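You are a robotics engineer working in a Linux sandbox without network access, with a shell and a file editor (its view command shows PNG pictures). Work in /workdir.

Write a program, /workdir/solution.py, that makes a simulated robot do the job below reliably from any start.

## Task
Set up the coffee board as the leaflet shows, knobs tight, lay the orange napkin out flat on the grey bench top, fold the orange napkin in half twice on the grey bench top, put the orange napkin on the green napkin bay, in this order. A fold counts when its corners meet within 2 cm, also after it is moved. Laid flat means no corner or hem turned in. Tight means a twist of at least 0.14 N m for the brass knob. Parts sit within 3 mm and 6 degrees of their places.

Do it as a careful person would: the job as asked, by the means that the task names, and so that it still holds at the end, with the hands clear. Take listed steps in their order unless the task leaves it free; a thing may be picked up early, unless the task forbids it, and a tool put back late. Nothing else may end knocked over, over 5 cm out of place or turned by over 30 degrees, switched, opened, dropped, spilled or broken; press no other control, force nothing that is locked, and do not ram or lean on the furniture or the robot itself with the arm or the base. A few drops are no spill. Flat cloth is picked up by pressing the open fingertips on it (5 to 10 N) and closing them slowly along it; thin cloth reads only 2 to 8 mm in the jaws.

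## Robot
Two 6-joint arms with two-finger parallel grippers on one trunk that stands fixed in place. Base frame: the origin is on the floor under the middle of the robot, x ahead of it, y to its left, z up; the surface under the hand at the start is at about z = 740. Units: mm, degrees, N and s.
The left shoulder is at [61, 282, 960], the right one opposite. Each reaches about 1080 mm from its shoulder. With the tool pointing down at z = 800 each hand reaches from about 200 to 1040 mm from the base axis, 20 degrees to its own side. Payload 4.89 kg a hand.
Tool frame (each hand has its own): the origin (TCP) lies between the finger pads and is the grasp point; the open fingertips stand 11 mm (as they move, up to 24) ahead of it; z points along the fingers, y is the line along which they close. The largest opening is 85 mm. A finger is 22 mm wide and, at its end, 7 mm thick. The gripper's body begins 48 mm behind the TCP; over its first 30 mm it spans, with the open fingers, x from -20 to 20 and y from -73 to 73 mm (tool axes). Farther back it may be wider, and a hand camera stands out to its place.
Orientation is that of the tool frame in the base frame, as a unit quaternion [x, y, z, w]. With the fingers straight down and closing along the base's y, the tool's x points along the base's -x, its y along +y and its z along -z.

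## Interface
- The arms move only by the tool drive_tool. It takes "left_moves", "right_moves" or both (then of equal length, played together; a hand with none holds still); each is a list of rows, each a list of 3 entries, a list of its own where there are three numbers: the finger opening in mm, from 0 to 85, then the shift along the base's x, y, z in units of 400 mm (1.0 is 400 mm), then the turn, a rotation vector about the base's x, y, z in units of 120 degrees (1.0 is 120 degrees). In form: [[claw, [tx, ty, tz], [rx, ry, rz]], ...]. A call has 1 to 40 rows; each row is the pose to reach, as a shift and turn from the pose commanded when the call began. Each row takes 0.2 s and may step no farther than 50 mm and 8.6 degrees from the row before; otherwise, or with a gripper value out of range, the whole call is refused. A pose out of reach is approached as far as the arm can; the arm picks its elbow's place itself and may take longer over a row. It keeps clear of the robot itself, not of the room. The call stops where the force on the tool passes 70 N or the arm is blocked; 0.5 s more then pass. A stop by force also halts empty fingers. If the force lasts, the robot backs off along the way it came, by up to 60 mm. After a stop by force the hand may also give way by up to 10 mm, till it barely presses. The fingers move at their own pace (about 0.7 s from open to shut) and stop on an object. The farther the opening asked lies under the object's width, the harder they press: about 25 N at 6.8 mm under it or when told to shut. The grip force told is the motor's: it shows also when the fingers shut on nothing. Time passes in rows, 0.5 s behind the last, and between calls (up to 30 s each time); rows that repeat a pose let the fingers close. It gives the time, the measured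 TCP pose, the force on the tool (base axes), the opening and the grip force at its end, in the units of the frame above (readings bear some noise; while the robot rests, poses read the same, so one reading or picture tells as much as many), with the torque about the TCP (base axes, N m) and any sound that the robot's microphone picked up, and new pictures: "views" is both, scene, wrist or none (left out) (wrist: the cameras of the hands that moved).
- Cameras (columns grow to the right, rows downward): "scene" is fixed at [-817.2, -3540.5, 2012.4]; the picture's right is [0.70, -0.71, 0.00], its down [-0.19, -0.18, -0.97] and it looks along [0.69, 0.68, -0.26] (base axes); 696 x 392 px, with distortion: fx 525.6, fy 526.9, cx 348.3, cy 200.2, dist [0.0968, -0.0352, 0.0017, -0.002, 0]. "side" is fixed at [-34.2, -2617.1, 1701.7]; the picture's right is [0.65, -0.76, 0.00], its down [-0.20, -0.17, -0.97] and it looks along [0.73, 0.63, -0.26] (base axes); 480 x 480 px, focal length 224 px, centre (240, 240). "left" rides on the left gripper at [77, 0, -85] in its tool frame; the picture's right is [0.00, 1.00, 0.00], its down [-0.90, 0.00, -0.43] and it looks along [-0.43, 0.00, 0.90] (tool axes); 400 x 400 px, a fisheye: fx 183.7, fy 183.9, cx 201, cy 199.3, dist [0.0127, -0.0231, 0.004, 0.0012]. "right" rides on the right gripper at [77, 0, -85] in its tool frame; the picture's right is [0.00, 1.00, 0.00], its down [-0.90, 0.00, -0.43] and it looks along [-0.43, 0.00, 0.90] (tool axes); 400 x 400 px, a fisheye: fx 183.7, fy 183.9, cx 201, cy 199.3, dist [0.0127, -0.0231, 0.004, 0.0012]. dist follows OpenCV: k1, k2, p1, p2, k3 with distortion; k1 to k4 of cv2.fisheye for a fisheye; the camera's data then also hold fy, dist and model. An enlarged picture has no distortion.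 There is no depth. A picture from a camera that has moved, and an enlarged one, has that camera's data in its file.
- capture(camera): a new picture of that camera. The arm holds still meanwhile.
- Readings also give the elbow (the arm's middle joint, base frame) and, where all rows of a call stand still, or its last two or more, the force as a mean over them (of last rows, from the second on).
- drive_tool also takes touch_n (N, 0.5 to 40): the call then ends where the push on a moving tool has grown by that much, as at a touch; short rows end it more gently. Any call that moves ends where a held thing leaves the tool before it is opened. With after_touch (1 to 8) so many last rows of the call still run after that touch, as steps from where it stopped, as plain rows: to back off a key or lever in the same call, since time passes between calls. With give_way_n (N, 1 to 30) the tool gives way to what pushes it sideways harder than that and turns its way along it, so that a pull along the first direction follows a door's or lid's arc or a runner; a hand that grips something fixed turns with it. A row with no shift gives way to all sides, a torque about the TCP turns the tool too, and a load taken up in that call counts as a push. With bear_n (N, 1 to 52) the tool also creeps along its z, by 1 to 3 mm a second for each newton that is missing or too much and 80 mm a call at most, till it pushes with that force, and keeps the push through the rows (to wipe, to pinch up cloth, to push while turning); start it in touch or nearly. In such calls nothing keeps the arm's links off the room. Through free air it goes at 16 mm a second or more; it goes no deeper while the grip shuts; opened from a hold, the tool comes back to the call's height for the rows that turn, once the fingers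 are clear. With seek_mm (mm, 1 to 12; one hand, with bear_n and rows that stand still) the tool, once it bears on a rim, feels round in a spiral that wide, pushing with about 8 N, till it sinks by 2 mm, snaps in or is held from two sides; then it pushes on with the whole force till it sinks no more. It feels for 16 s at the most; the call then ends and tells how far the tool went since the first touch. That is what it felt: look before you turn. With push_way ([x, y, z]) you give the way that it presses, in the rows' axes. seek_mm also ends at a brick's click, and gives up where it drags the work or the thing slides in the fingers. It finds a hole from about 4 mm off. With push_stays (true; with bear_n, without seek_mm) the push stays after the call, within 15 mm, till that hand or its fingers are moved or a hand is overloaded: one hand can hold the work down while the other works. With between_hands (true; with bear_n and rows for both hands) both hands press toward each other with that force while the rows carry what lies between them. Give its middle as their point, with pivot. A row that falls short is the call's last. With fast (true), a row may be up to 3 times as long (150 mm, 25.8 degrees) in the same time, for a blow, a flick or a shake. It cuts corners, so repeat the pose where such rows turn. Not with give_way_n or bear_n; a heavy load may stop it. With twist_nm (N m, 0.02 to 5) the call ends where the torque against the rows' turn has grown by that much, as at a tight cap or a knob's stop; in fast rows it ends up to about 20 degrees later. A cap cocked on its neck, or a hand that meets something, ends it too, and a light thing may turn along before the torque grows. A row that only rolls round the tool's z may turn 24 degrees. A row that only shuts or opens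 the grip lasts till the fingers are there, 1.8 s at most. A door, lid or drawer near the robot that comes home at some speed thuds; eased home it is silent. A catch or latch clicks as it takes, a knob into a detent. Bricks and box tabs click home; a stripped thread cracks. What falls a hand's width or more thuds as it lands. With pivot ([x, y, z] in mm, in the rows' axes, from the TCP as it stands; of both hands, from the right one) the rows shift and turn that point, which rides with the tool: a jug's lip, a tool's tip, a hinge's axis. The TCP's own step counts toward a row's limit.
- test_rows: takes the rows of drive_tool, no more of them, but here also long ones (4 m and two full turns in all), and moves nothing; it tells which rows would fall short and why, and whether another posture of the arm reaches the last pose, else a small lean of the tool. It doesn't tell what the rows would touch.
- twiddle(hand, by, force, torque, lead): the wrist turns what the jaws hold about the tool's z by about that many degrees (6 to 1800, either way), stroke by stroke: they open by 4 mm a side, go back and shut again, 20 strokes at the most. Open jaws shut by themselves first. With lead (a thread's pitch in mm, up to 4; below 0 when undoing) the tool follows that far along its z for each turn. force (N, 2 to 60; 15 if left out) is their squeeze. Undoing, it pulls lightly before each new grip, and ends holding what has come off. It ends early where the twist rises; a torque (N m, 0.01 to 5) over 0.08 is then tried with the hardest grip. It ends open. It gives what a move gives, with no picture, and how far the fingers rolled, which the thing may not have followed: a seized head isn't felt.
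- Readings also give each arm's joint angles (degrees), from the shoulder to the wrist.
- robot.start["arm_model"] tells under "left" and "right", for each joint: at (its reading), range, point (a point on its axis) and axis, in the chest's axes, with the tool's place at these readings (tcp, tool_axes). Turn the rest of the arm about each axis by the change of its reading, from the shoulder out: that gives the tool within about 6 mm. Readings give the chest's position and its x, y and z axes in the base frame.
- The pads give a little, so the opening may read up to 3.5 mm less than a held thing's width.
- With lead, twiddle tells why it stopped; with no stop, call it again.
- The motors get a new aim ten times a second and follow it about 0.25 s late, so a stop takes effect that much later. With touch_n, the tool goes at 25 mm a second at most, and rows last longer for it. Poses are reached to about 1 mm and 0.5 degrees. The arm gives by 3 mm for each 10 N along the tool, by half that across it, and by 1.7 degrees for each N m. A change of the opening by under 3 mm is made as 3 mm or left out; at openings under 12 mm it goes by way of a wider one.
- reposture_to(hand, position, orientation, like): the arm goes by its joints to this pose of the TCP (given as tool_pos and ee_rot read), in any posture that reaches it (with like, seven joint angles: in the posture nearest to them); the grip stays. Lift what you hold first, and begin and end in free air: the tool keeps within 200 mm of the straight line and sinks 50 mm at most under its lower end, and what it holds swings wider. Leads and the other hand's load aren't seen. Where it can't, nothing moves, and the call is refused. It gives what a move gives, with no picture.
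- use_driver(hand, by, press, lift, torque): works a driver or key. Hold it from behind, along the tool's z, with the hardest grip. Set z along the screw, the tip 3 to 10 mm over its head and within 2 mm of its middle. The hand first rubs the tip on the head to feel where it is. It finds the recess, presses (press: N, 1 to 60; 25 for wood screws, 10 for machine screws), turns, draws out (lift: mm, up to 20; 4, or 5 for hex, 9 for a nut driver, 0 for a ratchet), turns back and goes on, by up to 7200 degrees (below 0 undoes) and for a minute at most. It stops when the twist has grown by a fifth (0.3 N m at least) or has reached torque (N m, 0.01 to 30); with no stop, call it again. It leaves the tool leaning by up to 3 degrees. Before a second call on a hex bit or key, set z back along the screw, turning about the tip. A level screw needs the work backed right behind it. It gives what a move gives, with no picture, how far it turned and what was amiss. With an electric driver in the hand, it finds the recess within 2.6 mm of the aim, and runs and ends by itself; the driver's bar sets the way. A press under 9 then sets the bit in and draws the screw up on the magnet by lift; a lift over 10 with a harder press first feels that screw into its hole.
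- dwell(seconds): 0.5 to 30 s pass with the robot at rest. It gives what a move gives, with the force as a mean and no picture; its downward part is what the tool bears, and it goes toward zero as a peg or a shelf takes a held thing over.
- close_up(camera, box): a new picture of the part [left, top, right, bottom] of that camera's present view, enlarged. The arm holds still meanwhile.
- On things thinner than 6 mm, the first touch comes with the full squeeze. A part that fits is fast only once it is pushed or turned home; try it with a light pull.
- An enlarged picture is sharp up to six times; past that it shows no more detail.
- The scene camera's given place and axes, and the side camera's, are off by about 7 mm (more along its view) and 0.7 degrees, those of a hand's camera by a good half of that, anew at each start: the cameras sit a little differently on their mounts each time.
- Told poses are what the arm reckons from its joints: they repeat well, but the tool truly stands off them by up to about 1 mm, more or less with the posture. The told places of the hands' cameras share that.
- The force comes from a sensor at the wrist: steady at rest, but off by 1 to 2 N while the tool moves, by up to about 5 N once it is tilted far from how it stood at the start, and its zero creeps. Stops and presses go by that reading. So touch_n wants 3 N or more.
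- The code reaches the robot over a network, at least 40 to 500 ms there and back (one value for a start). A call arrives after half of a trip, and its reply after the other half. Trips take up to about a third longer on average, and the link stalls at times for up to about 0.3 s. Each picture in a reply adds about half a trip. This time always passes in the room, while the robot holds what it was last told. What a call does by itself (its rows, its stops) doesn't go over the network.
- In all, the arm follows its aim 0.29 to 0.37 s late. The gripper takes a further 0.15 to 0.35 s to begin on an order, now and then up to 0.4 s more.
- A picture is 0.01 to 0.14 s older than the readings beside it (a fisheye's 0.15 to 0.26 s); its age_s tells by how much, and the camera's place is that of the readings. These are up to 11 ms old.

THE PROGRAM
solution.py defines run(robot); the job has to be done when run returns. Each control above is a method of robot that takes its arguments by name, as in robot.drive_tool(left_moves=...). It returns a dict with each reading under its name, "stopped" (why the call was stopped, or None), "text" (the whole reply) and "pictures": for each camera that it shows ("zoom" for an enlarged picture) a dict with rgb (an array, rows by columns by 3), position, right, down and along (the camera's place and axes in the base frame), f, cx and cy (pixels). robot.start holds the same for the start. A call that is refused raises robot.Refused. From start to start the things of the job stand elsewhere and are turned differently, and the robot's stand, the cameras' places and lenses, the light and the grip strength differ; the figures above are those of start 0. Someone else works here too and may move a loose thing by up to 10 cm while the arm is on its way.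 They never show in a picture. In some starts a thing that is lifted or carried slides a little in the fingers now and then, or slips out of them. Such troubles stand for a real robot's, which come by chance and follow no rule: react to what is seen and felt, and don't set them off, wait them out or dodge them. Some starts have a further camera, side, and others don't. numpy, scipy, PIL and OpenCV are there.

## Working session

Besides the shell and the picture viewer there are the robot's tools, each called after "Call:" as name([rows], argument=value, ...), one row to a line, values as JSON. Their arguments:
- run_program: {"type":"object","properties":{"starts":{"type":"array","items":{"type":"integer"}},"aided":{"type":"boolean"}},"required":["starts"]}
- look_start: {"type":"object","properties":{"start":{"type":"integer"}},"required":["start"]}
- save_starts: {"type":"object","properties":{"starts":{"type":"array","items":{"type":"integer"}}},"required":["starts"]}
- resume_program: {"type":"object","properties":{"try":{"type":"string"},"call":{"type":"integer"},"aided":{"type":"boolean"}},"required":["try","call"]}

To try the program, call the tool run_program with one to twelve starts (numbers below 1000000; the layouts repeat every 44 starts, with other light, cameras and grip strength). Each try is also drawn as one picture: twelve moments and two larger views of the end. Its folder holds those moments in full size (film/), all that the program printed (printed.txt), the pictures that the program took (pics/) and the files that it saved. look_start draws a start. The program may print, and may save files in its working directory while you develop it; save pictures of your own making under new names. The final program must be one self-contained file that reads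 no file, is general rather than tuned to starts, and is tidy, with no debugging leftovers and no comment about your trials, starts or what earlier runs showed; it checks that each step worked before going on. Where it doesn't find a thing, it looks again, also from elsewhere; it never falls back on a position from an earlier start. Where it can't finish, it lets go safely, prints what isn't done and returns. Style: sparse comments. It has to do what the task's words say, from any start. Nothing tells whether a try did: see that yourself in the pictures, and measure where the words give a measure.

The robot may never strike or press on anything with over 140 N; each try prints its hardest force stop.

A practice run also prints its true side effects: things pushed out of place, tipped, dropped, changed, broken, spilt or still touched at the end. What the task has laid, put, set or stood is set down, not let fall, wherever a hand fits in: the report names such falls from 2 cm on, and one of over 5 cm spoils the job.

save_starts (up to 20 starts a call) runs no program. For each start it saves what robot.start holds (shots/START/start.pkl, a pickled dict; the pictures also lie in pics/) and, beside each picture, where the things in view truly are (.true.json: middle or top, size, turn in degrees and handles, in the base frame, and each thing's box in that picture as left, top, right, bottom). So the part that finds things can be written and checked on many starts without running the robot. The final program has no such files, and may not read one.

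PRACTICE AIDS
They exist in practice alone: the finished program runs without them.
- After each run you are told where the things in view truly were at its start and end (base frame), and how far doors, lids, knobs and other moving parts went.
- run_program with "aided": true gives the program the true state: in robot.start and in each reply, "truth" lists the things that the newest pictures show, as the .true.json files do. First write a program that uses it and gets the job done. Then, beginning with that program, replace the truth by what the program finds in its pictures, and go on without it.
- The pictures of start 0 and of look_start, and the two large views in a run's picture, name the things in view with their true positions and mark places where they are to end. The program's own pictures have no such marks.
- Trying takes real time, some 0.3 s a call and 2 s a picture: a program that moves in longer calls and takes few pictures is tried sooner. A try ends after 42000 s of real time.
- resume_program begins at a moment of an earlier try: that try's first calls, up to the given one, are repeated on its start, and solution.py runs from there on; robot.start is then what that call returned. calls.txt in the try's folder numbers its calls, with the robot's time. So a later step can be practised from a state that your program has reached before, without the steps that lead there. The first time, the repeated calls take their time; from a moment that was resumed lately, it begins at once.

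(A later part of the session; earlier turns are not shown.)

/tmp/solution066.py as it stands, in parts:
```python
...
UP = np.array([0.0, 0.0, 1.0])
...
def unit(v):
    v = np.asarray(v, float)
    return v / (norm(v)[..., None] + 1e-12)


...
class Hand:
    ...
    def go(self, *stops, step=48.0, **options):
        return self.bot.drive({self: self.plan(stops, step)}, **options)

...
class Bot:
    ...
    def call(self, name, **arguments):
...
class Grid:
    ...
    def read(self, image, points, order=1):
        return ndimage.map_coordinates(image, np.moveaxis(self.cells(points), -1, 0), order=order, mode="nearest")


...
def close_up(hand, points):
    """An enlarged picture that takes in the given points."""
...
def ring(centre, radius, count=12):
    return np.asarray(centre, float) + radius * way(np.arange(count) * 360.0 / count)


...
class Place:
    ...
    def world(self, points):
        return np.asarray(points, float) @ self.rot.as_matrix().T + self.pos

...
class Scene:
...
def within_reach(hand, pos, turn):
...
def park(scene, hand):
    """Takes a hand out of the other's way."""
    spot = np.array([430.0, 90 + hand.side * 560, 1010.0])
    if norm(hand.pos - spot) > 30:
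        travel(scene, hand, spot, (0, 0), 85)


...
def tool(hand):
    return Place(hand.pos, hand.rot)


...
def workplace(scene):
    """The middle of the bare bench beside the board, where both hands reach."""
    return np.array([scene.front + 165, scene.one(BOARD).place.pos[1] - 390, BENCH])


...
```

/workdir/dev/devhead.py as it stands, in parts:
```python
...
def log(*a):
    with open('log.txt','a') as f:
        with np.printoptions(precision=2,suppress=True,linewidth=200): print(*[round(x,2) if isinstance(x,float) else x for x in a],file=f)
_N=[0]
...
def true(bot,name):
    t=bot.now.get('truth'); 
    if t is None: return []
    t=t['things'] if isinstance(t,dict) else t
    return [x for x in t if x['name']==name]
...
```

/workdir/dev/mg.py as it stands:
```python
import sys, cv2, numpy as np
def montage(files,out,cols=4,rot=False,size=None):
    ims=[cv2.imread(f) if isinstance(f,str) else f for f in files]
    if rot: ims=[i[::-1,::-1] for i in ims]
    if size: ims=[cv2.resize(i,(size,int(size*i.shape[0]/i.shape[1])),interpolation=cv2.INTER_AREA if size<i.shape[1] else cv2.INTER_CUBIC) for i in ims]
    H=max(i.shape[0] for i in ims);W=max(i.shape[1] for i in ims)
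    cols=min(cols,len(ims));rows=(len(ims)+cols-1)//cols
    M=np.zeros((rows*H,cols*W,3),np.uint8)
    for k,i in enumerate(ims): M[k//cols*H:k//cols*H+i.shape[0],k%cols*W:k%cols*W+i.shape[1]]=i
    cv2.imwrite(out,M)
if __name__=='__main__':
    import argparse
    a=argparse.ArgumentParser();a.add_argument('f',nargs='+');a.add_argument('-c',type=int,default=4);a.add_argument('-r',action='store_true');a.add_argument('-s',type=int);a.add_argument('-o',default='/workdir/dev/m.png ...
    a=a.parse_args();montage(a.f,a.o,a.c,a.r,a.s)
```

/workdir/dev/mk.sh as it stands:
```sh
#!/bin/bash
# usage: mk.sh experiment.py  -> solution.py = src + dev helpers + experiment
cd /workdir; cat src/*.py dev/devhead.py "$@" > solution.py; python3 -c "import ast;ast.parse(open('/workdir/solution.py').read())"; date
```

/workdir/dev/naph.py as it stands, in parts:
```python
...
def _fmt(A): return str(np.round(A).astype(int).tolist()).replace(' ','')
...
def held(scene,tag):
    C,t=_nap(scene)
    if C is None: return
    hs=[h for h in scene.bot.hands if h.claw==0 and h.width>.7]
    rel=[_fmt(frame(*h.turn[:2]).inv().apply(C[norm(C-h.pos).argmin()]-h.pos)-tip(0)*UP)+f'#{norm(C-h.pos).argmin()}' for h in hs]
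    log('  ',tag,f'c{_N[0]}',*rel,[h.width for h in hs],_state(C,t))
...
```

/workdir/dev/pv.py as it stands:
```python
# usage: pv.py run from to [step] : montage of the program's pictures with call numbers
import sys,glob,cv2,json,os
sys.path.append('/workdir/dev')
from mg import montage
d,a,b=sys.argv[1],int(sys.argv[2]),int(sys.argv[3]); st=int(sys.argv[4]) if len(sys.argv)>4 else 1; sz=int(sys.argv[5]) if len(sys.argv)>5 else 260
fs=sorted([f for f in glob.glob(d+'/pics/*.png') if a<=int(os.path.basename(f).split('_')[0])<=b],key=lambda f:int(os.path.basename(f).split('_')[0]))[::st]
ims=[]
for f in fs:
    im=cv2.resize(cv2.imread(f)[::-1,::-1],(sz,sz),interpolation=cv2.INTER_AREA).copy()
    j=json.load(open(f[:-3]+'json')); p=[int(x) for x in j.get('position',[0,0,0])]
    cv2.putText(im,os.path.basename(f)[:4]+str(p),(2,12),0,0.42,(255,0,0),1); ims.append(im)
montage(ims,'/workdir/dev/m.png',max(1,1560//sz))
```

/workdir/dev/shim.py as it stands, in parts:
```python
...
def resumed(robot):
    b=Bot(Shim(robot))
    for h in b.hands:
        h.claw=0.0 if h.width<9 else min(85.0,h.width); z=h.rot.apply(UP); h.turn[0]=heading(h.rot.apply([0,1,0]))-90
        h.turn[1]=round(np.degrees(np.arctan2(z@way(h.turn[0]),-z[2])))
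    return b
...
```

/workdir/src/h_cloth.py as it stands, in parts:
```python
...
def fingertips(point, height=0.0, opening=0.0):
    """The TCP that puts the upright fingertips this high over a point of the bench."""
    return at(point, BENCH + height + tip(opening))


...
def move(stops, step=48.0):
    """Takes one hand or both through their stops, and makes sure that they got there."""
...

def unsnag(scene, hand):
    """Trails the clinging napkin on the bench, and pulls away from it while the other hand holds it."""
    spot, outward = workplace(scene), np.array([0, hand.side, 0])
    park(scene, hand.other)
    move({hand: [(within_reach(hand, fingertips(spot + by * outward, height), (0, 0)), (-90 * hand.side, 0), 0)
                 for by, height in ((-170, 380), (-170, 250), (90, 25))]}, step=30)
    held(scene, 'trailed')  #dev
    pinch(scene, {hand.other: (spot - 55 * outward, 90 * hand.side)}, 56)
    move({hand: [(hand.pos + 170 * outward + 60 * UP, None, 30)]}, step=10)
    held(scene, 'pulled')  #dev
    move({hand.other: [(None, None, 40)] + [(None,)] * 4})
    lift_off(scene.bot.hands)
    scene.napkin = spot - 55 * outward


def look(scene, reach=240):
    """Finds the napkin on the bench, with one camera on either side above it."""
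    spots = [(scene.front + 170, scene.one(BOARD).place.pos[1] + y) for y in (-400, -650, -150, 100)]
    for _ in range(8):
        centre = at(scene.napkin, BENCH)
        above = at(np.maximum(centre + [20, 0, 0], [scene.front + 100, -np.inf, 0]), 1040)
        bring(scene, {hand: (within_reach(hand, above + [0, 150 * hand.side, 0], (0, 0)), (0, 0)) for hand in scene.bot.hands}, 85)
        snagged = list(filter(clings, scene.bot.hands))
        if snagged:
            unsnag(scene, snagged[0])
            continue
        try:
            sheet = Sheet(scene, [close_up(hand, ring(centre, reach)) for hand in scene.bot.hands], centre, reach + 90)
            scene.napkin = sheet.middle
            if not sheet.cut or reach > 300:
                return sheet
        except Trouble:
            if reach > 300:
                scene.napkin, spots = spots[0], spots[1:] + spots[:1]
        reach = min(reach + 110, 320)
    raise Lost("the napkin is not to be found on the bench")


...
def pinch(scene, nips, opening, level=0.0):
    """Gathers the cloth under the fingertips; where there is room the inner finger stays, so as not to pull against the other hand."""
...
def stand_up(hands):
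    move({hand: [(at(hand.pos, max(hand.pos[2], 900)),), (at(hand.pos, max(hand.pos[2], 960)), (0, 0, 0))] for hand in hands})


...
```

```bash
cd /workdir; cat runs/068_start119/log.txt; python3 dev/pv.py runs/068_start119 0 9999 1 300; grep -v -E "capture|close_up" runs/068_start119/trace.txt | cut -c1-290
```

```text
   clings left 0.44
   clings left 0.93
   trailed c10 [-14,1,15]#3 [1.5] sides [130,93,211,169] diag 45 269 z [1,16,1,11]
  pinch 56 0.0 [('right', 3.2, np.float64(-0.7))]
SHORT left [583.6 248.9 845.6] [586.5 262.7 850.4] [-90.   0.   0.] [3.1, 20.6, 0.0, 112.8, 132.9, 88.0, -88.6]
TROUBLE Traceback (most recent call last):
  File "solution.py", line 2632, in run
    sh=look(sc); sketch(sc,sh,'look')
  File "solution.py", line 1907, in look
    unsnag(scene, snagged[0])
    ~~~~~~^^^^^^^^^^^^^^^^^^^
  File "solution.py", line 1891, in unsnag
    move({hand: [(hand.pos + 170 * outward + 60 * UP, None, 30)]}, step=10)
    ~~~~^^^^^^^^^^^^^^^^^^^^^^^^^^^^^^^^^^^^^^^^^^^^^^^^^^^^^^^^^^^^^^^^^^^
  File "solution.py", line 1855, in move
    raise Trouble(f"the {hand.name} hand did not get to its place")
<run_path>.Trouble: the left hand did not get to its place

1 t=1437.7 rt=0 drive_tool {} left [659.4, 538.4, 999.5] w=84.8 F=[0.2, -0.3, 0.4]  []
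3 t=1441.4 rt=24 drive_tool {} left [606.0, 153.4, 1040.4] w=84.8 F=[0.3, 0.1, 0.5] right [605.8, -146.8, 1039.8] w=85.2 F=[-1.1, -0.8, -0.2]  []
5 t=1444.6 rt=42 drive_tool {} left [605.9, 153.5, 1040.1] w=84.8 F=[0.8, -0.4, 0.6]  []
7 t=1447.8 rt=56 drive_tool {} left [605.8, 153.3, 1040.1] w=84.8 F=[0.6, -0.3, 0.6]  []
9 t=1451.2 rt=72 drive_tool {} right [430.5, -469.7, 1010.4] w=85.2 F=[-0.7, 0.0, 0.4]  []
10 t=1457.8 rt=93 drive_tool {} left [586.7, 92.9, 790.6] w=1.5 F=[0.4, -0.7, 0.6]  []
11 t=1461.6 rt=103 drive_tool {} right [585.6, -52.3, 814.6] w=55.9 F=[-0.9, -0.4, 0.4]  []
12 t=1463.2 rt=107 drive_tool {} right [586.5, -51.6, 763.4] w=56.4 F=[-0.6, -0.2, 1.2]  []
13 t=1473.5 rt=152 drive_tool {'bear_n': 7} right [587.1, -51.4, 766.2] w=5.3 F=[-1.9, 0.2, 7.1]  []
14 t=1475.6 rt=162 drive_tool {} right [586.2, -52.1, 777.7] w=3.2 F=[-1.0, -0.7, 0.4]  []
15 t=1480.2 rt=188 drive_tool {} left [583.6, 248.9, 845.6] w=29.2 F=[-1.5, -46.0, -10.6]  []
```

```bash
cd /workdir && tail -5 runs/068_start119/calls.txt; cat > dev/sn3.py <<'E'
import traceback
def run(robot):
    b=resumed(robot); h=b.left; sc=Scene(b); sc.fronts=[421.]
    def note(tag):
        r=b.call('capture',camera='right'); v=close_up(h,tool(h).world(ring(22*UP,30))); t=true(b,'orange napkin')
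        log(tag,_N[0],h.pos,h.width,h.force,b.right.width,_fmt(t[0]['own_corners']) if t else None, t[0]['top_z'] if t else None)
    try:
        note('start')
        pin=b.right.pos-24*UP; d=unit([0,1,1])
        move({h:[(pin+150*d+[0,30,0],(-90,40),40),(None,),(None,)]},step=20); note('tilted')
        r=h.go((pin+380*d,),step=5,touch_n=25); log(r['stopped']); note('pulled')
    except Exception as e: log('TROUBLE',traceback.format_exc())
E
dev/mk.sh dev/naph.py dev/shim.py dev/sn3.py
```

```text
595 1461.6 s drive_tool
596 1463.2 s drive_tool
597 1473.5 s drive_tool
598 1475.6 s drive_tool
599 1480.2 s drive_tool
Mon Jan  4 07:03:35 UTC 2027
```

Call:
resume_program(try="068_start119", call=598, aided=true)

```text
start 119: the program ran to its end; ended at 1482 s after 10 calls; force stops 0; side effects: cof napkin is still touched; picture: runs/069_start119/film.png
truly, at the start (base frame, mm): coffee board middle [695.0, 392.0, 753.0], turned -92.0 degrees; stand bridge middle [764.0, 85.0, 745.0], turned -80.0 degrees; coffee dripper middle [500.0, 316.0, 771.0], turned -9.0 degrees; stand post middle [881.0, 72.0, 811.0], turned -75.0 degrees; stand post middle [896.0, 18.0, 811.0], turned -75.0 degrees; mesh filter middle [520.0, 425.0, 762.0], turned -90.0 degrees; enamel mug middle [486.0, 519.0, 770.0], turned -96.0 degrees; sugar pot middle [451.0, 639.0, 760.0], turned 113.0 degrees; milk pot middle [467.0, 220.0, 767.0], turned -78.0 degrees; small water glass middle [541.0, 123.0, 771.0], turned -169.0 degrees; sugar pot lid middle [575.0, 737.0, 752.0], turned -42.0 degrees; brass knob middle [757.0, -144.0, 748.0], turned -88.0 degrees; brass knob middle [969.0, 18.0, 748.0], turned 94.0 degrees; orange napkin middle [611.0, -23.0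, 753.0], its own corners [[698.0, 76.0, 741.0], [699.0, 11.0, 741.0], [503.0, -94.0, 741.0], [579.0, -13.0, 762.0]], 31% lying open; grey bench top top [780.0, 200.0, 740.0], turned -90.0 degrees; green napkin bay top [698.0, 490.0, 748.0], turned -92.0 degrees
truly, at the end (base frame, mm): coffee board middle [695.0, 393.0, 753.0], turned -92.0 degrees; stand bridge middle [739.0, 299.0, 863.0], turned 88.0 degrees; coffee dripper middle [739.0, 299.0, 887.0], turned -56.0 degrees; stand post middle [742.0, 356.0, 813.0], turned -3.0 degrees; stand post middle [738.0, 241.0, 813.0], turned -94.0 degrees; mesh filter middle [739.0, 297.0, 898.0], turned -137.0 degrees; enamel mug middle [729.0, 299.0, 778.0], turned -93.0 degrees; sugar pot middle [636.0, 364.0, 768.0], turned 66.0 degrees; milk pot middle [633.0, 299.0, 775.0], turned -35.0 degrees; small water glass middle [631.0, 237.0, 779.0], turned -85.0 degrees; sugar pot lid middle [636.0, 364.0, 793.0], turned -119.0 degrees; brass knob middle [742.0, 356.0, 876.0], turned -89.0 degrees; brass knob middle [738.0, 241.0, 876.0], turned 143.0 degrees; orange napkin middle [578.0, -49.0, 772.0], its own corners [[619.0, -64.0, 741.0], [521.0, -157.0, 756.0], [607.0, -106.0, 741.0], [611.0, 65.0, 856.0]], 25% lying open; grey bench top top [780.0, 200.0, 740.0], turned -90.0 degrees; green napkin bay top [698.0, 491.0, 748.0], turned -92.0 degrees
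```

```bash
cd /workdir; cat runs/069_start119/log.txt; python3 dev/pv.py runs/069_start119 0 9999 1 390
```

```text
start 2 [586.5  92.8 790.6] 1.5 [ 0.8 -0.6  0.6] 3.2 [[619,-82,741],[530,-176,756],[610,-121,741],[590,78,751]] 786.0
tilted 5 [585.1  82.9 858.3] 39.3 [ 0.4 -4.5 -2.6] 3.2 [[619,-81,741],[528,-174,756],[609,-119,741],[617,48,839]] 856.0
stopped in row 10 (left hand): the force on the tool changed by as much as was asked; the commanded pose now lies on the row's line, as far along as the tool got
pulled 8 [580.3  99.4 878.6] 39.3 [ 0.7 -4.3 -2.5] 3.2 [[619,-64,741],[521,-157,756],[607,-106,741],[611,65,856]] 876.0
```

View /workdir/dev/m.png

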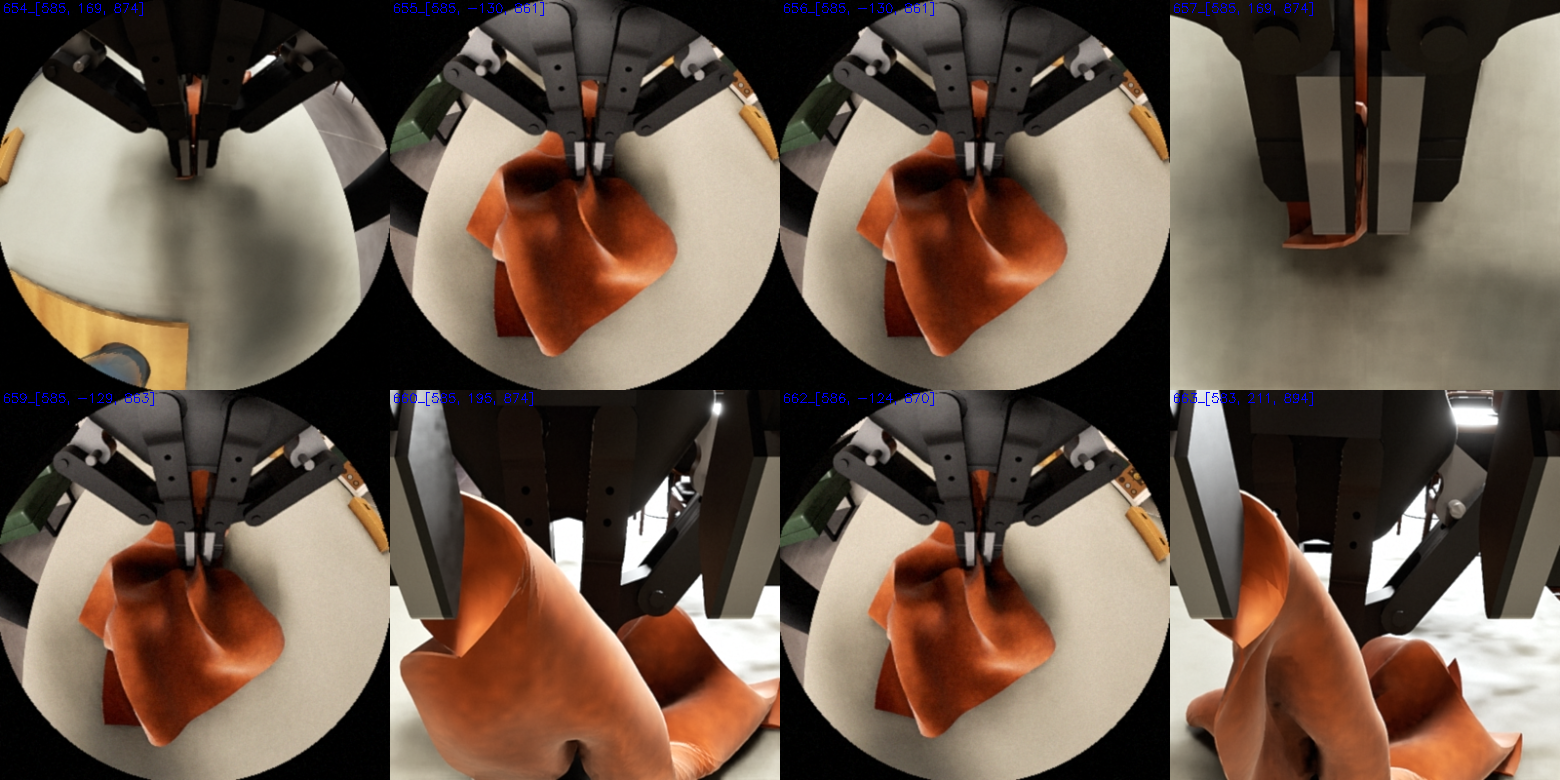

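```bash
cd /workdir && python3 dev/pv.py runs/066_start119 637 800 2 195; tail -3 runs/066_start119/calls.txt; ls runs/066_start119/pics | sort -n | tail -1; cat runs/066_start119/printed.txt
```

```text
1013 2152.2 s drive_tool
1014 2155.9 s drive_tool
1015 2160.8 s drive_tool
731_zoom.png
Not done: laying the napkin flat, folding it twice and putting it on its bay (the napkin would not lie flat).
```

View /workdir/dev/m.png

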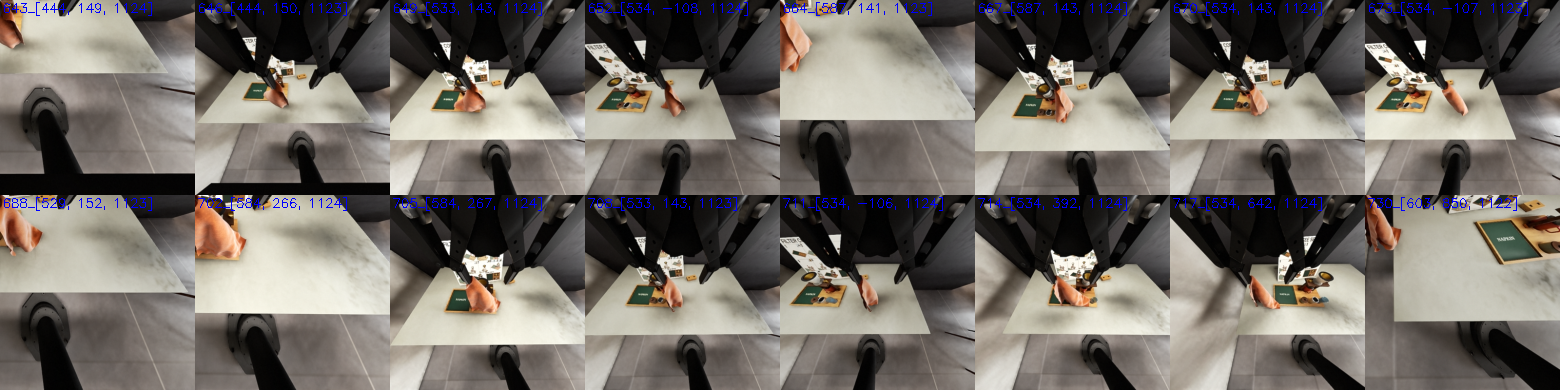

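```bash
cd /workdir && cat > dev/sn3.py <<'E'
import traceback
def run(robot):
    b=resumed(robot); h=b.left; sc=Scene(b); sc.fronts=[421.]
    def note(tag):
        v=close_up(h,tool(h).world(ring(15*UP,32))); t=true(b,'orange napkin')
        log(tag,_N[0],h.pos,h.width,h.force,b.right.width,_fmt(t[0]['own_corners']) if t else None, t[0]['top_z'] if t else None)
        return t and t[0]['top_z']
    try:
        pin=b.right.pos-24*UP
        for yaw,d in ((0,[0,1,.3]),(80,[0,1,.3]),(-160,[0,1,.3])):
            d=unit(d)
            move({h:[(pin+165*d+20*UP,None,30),(None,(yaw/2-40,0)),(None,(yaw,0)),(None,)]},step=30)
            r=h.go((pin+330*d+20*UP,),(None,),(None,),step=10); log(r['stopped']); note('pulled %d'%yaw)
    except Exception as e: log('TROUBLE',traceback.format_exc())
E
dev/mk.sh dev/naph.py dev/shim.py dev/sn3.py
```

```text
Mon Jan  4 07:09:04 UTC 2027
```

Call:
resume_program(try="068_start119", call=598, aided=true)

```text
start 119: the program ran to its end; ended at 1486 s after 6 calls; force stops 0; side effects: cof napkin is still touched; picture: runs/070_start119/film.png
truly, at the start (base frame, mm): coffee board middle [695.0, 392.0, 753.0], turned -92.0 degrees; stand bridge middle [764.0, 85.0, 745.0], turned -80.0 degrees; coffee dripper middle [500.0, 316.0, 771.0], turned -9.0 degrees; stand post middle [881.0, 72.0, 811.0], turned -75.0 degrees; stand post middle [896.0, 18.0, 811.0], turned -75.0 degrees; mesh filter middle [520.0, 425.0, 762.0], turned -90.0 degrees; enamel mug middle [486.0, 519.0, 770.0], turned -96.0 degrees; sugar pot middle [451.0, 639.0, 760.0], turned 113.0 degrees; milk pot middle [467.0, 220.0, 767.0], turned -78.0 degrees; small water glass middle [541.0, 123.0, 771.0], turned -169.0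 degrees; sugar pot lid middle [575.0, 737.0, 752.0], turned -42.0 degrees; brass knob middle [757.0, -144.0, 748.0], turned -88.0 degrees; brass knob middle [969.0, 18.0, 748.0], turned 94.0 degrees; orange napkin middle [611.0, -23.0, 753.0], its own corners [[698.0, 76.0, 741.0], [699.0, 11.0, 741.0], [503.0, -94.0, 741.0], [579.0, -13.0, 762.0]], 31% lying open; grey bench top top [780.0, 200.0, 740.0], turned -90.0 degrees; green napkin bay top [698.0, 490.0, 748.0], turned -92.0 degrees
truly, at the end (base frame, mm): coffee board middle [695.0, 393.0, 753.0], turned -92.0 degrees; stand bridge middle [739.0, 299.0, 863.0], turned 88.0 degrees; coffee dripper middle [739.0, 299.0, 887.0], turned -56.0 degrees; stand post middle [742.0, 356.0, 813.0], turned -3.0 degrees; stand post middle [738.0, 241.0, 813.0], turned -94.0 degrees; mesh filter middle [739.0, 297.0, 898.0], turned -137.0 degrees; enamel mug middle [729.0, 299.0, 778.0], turned -93.0 degrees; sugar pot middle [636.0, 364.0, 768.0], turned 66.0 degrees; milk pot middle [633.0, 299.0, 775.0], turned -35.0 degrees; small water glass middle [631.0, 237.0, 779.0], turned -85.0 degrees; sugar pot lid middle [636.0, 364.0, 793.0], turned -119.0 degrees; brass knob middle [742.0, 356.0, 876.0], turned -89.0 degrees; brass knob middle [738.0, 241.0, 876.0], turned 143.0 degrees; orange napkin middle [580.0, 28.0, 759.0], its own corners [[629.0, 95.0, 743.0], [506.0, -86.0, 755.0], [592.0, 11.0, 740.0], [562.0, 149.0, 794.0]], 27% lying open; grey bench top top [780.0, 200.0, 740.0], turned -90.0 degrees; green napkin bay top [698.0, 491.0, 748.0], turned -92.0 degrees
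```

```bash
cd /workdir; cat runs/070_start119/log.txt; python3 dev/pv.py runs/070_start119 0 9999 1 312
```

```text
None
pulled 0 3 [583.5 250.9 863.5] 28.7 [ -1.1 -54.9 -17.2] 1.5 [[639,95,741],[512,-88,754],[592,33,741],[578,252,836]] 859.0
SHORT left [590.6 123.2 827.7] [586.3  105.94 821.01] [80.  0.  0.] [16.7, 29.1, 0.0, 102.1, 129.3, 90.6, 98.5]
TROUBLE Traceback (most recent call last):
  File "solution.py", line 2636, in run
    move({h:[(pin+165*d+20*UP,None,30),(None,(yaw/2-40,0)),(None,(yaw,0)),(None,)]},step=30)
    ~~~~^^^^^^^^^^^^^^^^^^^^^^^^^^^^^^^^^^^^^^^^^^^^^^^^^^^^^^^^^^^^^^^^^^^^^^^^^^^^^^^^^^^^
  File "solution.py", line 1855, in move
    raise Trouble(f"the {hand.name} hand did not get to its place")
<run_path>.Trouble: the left hand did not get to its place
```

View /workdir/dev/m.png

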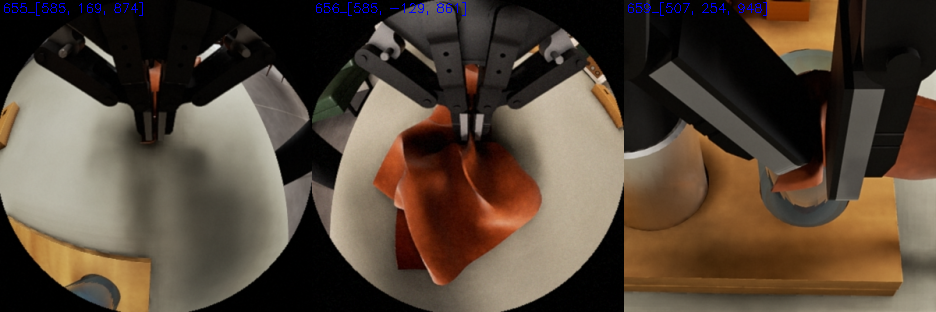

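```bash
cd /workdir && cat > dev/sn3.py <<'E'
import traceback
def run(robot):
    b=resumed(robot); h=b.left; sc=Scene(b); sc.fronts=[421.]
    def note(tag):
        v=close_up(h,tool(h).world(ring(15*UP,32))); t=true(b,'orange napkin')
        log(tag,_N[0],h.pos,h.width,h.force,b.right.width,_fmt(t[0]['own_corners']) if t else None, t[0]['top_z'] if t else None)
        return t and t[0]['top_z']
    try:
        pin=b.right.pos-24*UP
        for turn,d in (((-90,45),[0,1,1]),((-150,0),[0,1,1]),((60,0),[0,1,1])):
            d=unit(d)
            h.go((pin+190*d+20*UP,None,30),(None,((turn[0]+h.turn[0])/2,0)),(None,turn),(None,),step=30)
            r=h.go((pin+340*d+20*UP,),(None,),(None,),step=10); log(r['stopped']); note('pulled %s'%(turn,))
    except Exception as e: log('TROUBLE',traceback.format_exc())
E
dev/mk.sh dev/naph.py dev/shim.py dev/sn3.py
```

```text
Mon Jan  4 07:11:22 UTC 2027
```

Call:
resume_program(try="068_start119", call=598, aided=true)

```text
start 119: the program ran to its end; ended at 1502 s after 12 calls; force stops 0; side effects: cof napkin is still touched; picture: runs/071_start119/film.png
truly, at the start (base frame, mm): coffee board middle [695.0, 392.0, 753.0], turned -92.0 degrees; stand bridge middle [764.0, 85.0, 745.0], turned -80.0 degrees; coffee dripper middle [500.0, 316.0, 771.0], turned -9.0 degrees; stand post middle [881.0, 72.0, 811.0], turned -75.0 degrees; stand post middle [896.0, 18.0, 811.0], turned -75.0 degrees; mesh filter middle [520.0, 425.0, 762.0], turned -90.0 degrees; enamel mug middle [486.0, 519.0, 770.0], turned -96.0 degrees; sugar pot middle [451.0, 639.0, 760.0], turned 113.0 degrees; milk pot middle [467.0, 220.0, 767.0], turned -78.0 degrees; small water glass middle [541.0, 123.0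, 771.0], turned -169.0 degrees; sugar pot lid middle [575.0, 737.0, 752.0], turned -42.0 degrees; brass knob middle [757.0, -144.0, 748.0], turned -88.0 degrees; brass knob middle [969.0, 18.0, 748.0], turned 94.0 degrees; orange napkin middle [611.0, -23.0, 753.0], its own corners [[698.0, 76.0, 741.0], [699.0, 11.0, 741.0], [503.0, -94.0, 741.0], [579.0, -13.0, 762.0]], 31% lying open; grey bench top top [780.0, 200.0, 740.0], turned -90.0 degrees; green napkin bay top [698.0, 490.0, 748.0], turned -92.0 degrees
truly, at the end (base frame, mm): coffee board middle [695.0, 393.0, 753.0], turned -92.0 degrees; stand bridge middle [739.0, 299.0, 863.0], turned 88.0 degrees; coffee dripper middle [739.0, 299.0, 887.0], turned -56.0 degrees; stand post middle [742.0, 356.0, 813.0], turned -3.0 degrees; stand post middle [738.0, 241.0, 813.0], turned -94.0 degrees; mesh filter middle [739.0, 297.0, 898.0], turned -137.0 degrees; enamel mug middle [729.0, 299.0, 778.0], turned -93.0 degrees; sugar pot middle [636.0, 364.0, 768.0], turned 66.0 degrees; milk pot middle [633.0, 299.0, 775.0], turned -35.0 degrees; small water glass middle [631.0, 237.0, 779.0], turned -85.0 degrees; sugar pot lid middle [636.0, 364.0, 793.0], turned -119.0 degrees; brass knob middle [742.0, 356.0, 876.0], turned -89.0 degrees; brass knob middle [738.0, 241.0, 876.0], turned 143.0 degrees; orange napkin middle [579.0, -64.0, 756.0], its own corners [[620.0, -80.0, 741.0], [525.0, -166.0, 756.0], [609.0, -120.0, 741.0], [629.0, 10.0, 745.0]], 28% lying open; grey bench top top [780.0, 200.0, 740.0], turned -90.0 degrees; green napkin bay top [698.0, 491.0, 748.0], turned -92.0 degrees
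```

```bash
cd /workdir; cat runs/071_start119/log.txt
```

```text
None
pulled (-90, 45) 3 [ 586.1  188.6 1013.8] 29.6 [ 1.3 -0.5  1.5] 3.2 [[620,-80,741],[525,-166,756],[609,-120,741],[629,10,745]] 802.0
None
pulled (-150, 0) 6 [ 586.7  188.5 1014.2] 29.6 [ 0.7 -0.5  0.2] 3.2 [[620,-80,741],[525,-166,756],[609,-120,741],[629,10,745]] 802.0
None
pulled (60, 0) 10 [ 586.8  188.4 1013.6] 29.6 [ 0.7 -0.7  0.1] 3.2 [[620,-80,741],[525,-166,756],[609,-120,741],[629,10,745]] 802.0
```

```bash
cd /workdir && python3 - <<'E'
exec(open('dev/ed.py').read())
s=open('src/h_cloth.py').read()
a=s.index('def unsnag'); b=s.index('def look(scene')
s=s[:a]+'''def unsnag(scene, hand):
    """Trails the clinging napkin on the bench, and draws the finger out lengthwise while the other hand holds it."""
    outward, inward = np.array([0, hand.side, 0]), -90 * hand.side
    scene.napkin = spot = workplace(scene) - [0, 70, 0] - 55 * outward
    park(scene, hand.other)
    move({hand: [(within_reach(hand, fingertips(spot + by * outward, height), (inward, 0)), (inward, 0), 0)
                 for by, height in ((-115, 380), (-115, 250), (145, 25))]}, step=30)
    held(scene, 'trailed')  #dev
    pinch(scene, {hand.other: (spot, -inward)}, 56)
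    hand.go((spot + 140 * (outward + UP), (inward, 45), 30), (spot + 300 * (outward + UP),), step=10)
    held(scene, 'pulled')  #dev
    move({hand.other: [(None, None, 40)] + [(None,)] * 4})
    stand_up(scene.bot.hands)


'''+s[b:]
open('src/h_cloth.py','w').write(s)
E
sed -n '/^def slide/,/^def pull/p' src/h_cloth.py | head -5; cat dev/t32.py | head -40; cat dev/t35.py | head -40; cat src/c_fit.py | sed -n '1,60p'
```

```text
def slide(scene, sheet, centre, goal, turn=0.0, hand=None):
    """Presses on the napkin and takes it along: its point centre goes to the goal, and it turns about it."""
    centre, goal = at(centre, BENCH), at(goal, BENCH)
    count = int(norm(goal - centre) / 330) + 1
    best = (-np.inf,)
exec(open('/workdir/dev/lib.py').read())
import ast
class R: pass
seen=set()
for f in sorted(glob.glob('runs/*/log.txt')):
    L=[l for l in open(f) if l.startswith('STATE')]
    n=int(f.split('start')[1].split('/')[0])%44
    if not L or n in seen: continue
    seen.add(n); st=ast.literal_eval(L[0][6:])
    r=R(); r.start=pickle.load(open(f'shots/{n}/start.pkl','rb')); b=Bot(r); sc=Scene(b); K={k.name:k for k in COUNTS}
    sc.things=[Thing(K[k],Place(p,y)) for k,p,y in st['things'] if k!='post holder' or p[0]>st['fronts'][0]+400]; sc.fronts=st['fronts']
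    pull=lambda *a:None; slide=lambda *a:None
    res=''
    for off,yaw in (((0,-35),0),((10,-25),5),((-8,-45),-5),((0,-35),10),((0,-35),-10),((25,-10),0),((-20,-35),0)):
        s=R(); c=workplace(sc)+at(off,0); s.middle=c; s.place=Place(c,yaw); C=s.place.world(QUARTERS*134)
        res+='+-'[not stretch(sc,s,C[::2],SIDE*2**.5,True)]+'+-'[not stretch(sc,s,C[1::2],SIDE*2**.5)]+'+-'[not stretch(sc,s,C[[0,3]],SIDE+8)]+'+-'[not stretch(sc,s,C[[1,2]],SIDE+8)]+' '
    print(n,round(sc.front),sc.one(BOARD).place.pos[:2].round(),round(sc.one(BOARD).place.yaw),res)
# leaflet pose of each layout from the start pictures -> dev/leaflets.json
exec(open('/workdir/dev/lib.py').read())
from multiprocessing import Pool
class R: pass
def one(n):
    r=R(); r.start=pickle.load(open(f'shots/{n}/start.pkl','rb')); b=Bot(r)
    v=View(r.start['pictures']['left'],b.left); balance(v); w=View(r.start['pictures']['right'],b.right); balance(w)
    out=[]
    for u in (v,w):
        chart=Chart(u,Grid(Scene.AREA.low-40,(1300,930),2.0))
        for s,p in chart.search(LEAFLET,Grid((800,-350),(1050,300),3.),yaws=np.arange(-115,-64,2.5),most=2):
            q=fit(LEAFLET.edges,p,[v,w],doubt(LEAFLET,4),(6,4,3,2)); out.append((s+support(LEAFLET.edges,q,v)+support(LEAFLET.edges,q,w),q.pos.round(1).tolist(),round(float(q.yaw),1)))
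    return max(out)
with Pool(4) as p: res=p.map(one,range(44))
json.dump([r[1:] for r in res],open('dev/leaflets.json','w'))
print(' | '.join(f'{n} {r[0]:.1f} {np.round(r[1][:2])} {r[2]:.0f}' for n,r in enumerate(res)))
# ---------------------------------------------------------------- edge models

class Place:
    """Where a thing stands: the middle of its underside, and its orientation."""

    def __init__(self, pos, rot=0.0):
        self.pos, self.rot = np.array(pos, float), rot if isinstance(rot, Rot) else spin(rot)

    @property
    def yaw(self):
        return wrap(heading(self.rot.apply([0, 1, 0])) - 90)

    @property
    def axis(self):
        return self.rot.apply(UP)

    @property
    def lean(self):
        return np.degrees(np.arccos(np.clip(self.axis[2], -1, 1)))

    def tilt(self, yaw):
        """The tilt at which a hand with this yaw points from the thing's top to its foot."""
        return np.degrees(np.arctan2(-self.axis @ way(yaw), self.axis[2]))

    def world(self, points):
        return np.asarray(points, float) @ self.rot.as_matrix().T + self.pos

    def local(self, points):
        return (np.asarray(points, float) - self.pos) @ self.rot.as_matrix()

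    def __mul__(self, inner):
        return Place(self.world(inner.pos), self.rot * inner.rot)

    def inverse(self):
        return Place(self.local(np.zeros(3)), self.rot.inv())


def faced(points, along, *faces):
    """Edge points with their direction, seen wherever one of the adjoining faces is."""
    pairs = np.stack([points, points + 0.5 * unit(along)], 1)
    return lambda eye: pairs[np.any([(unit(eye - points) * face).sum(-1) > 0.08 for face in faces], 0)]


def rim(radius, z, centre=(0, 0), wall=0):
    """A level circle; with wall, only where the outer (1) or inner (-1) wall above it shows."""
    angles = np.linspace(0, 360, int(np.clip(2.2 * radius, 12, 48)), endpoint=False)
    return faced(at(centre, z) + radius * way(angles), way(angles + 90), wall * way(angles) if wall else UP)


def bar(a, b, *faces):
    a, b = np.array(a, float), np.array(b, float)
    count = int(np.clip(norm(b - a) / 3, 5, 24))
    return faced(a + np.outer((np.arange(count) + 0.7) / (count + 0.4), b - a), b - a, *(faces or [UP]))


def oblong(half, z, centre=(0, 0), foot=None):
    """A level rectangle; with foot, also the block's edges down to that height."""
    corners = [at(np.multiply(half, signs) + centre, z) for signs in ((1, -1), (1, 1), (-1, 1), (-1, -1))]
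    edges = []
    for k, corner in enumerate(corners):
```

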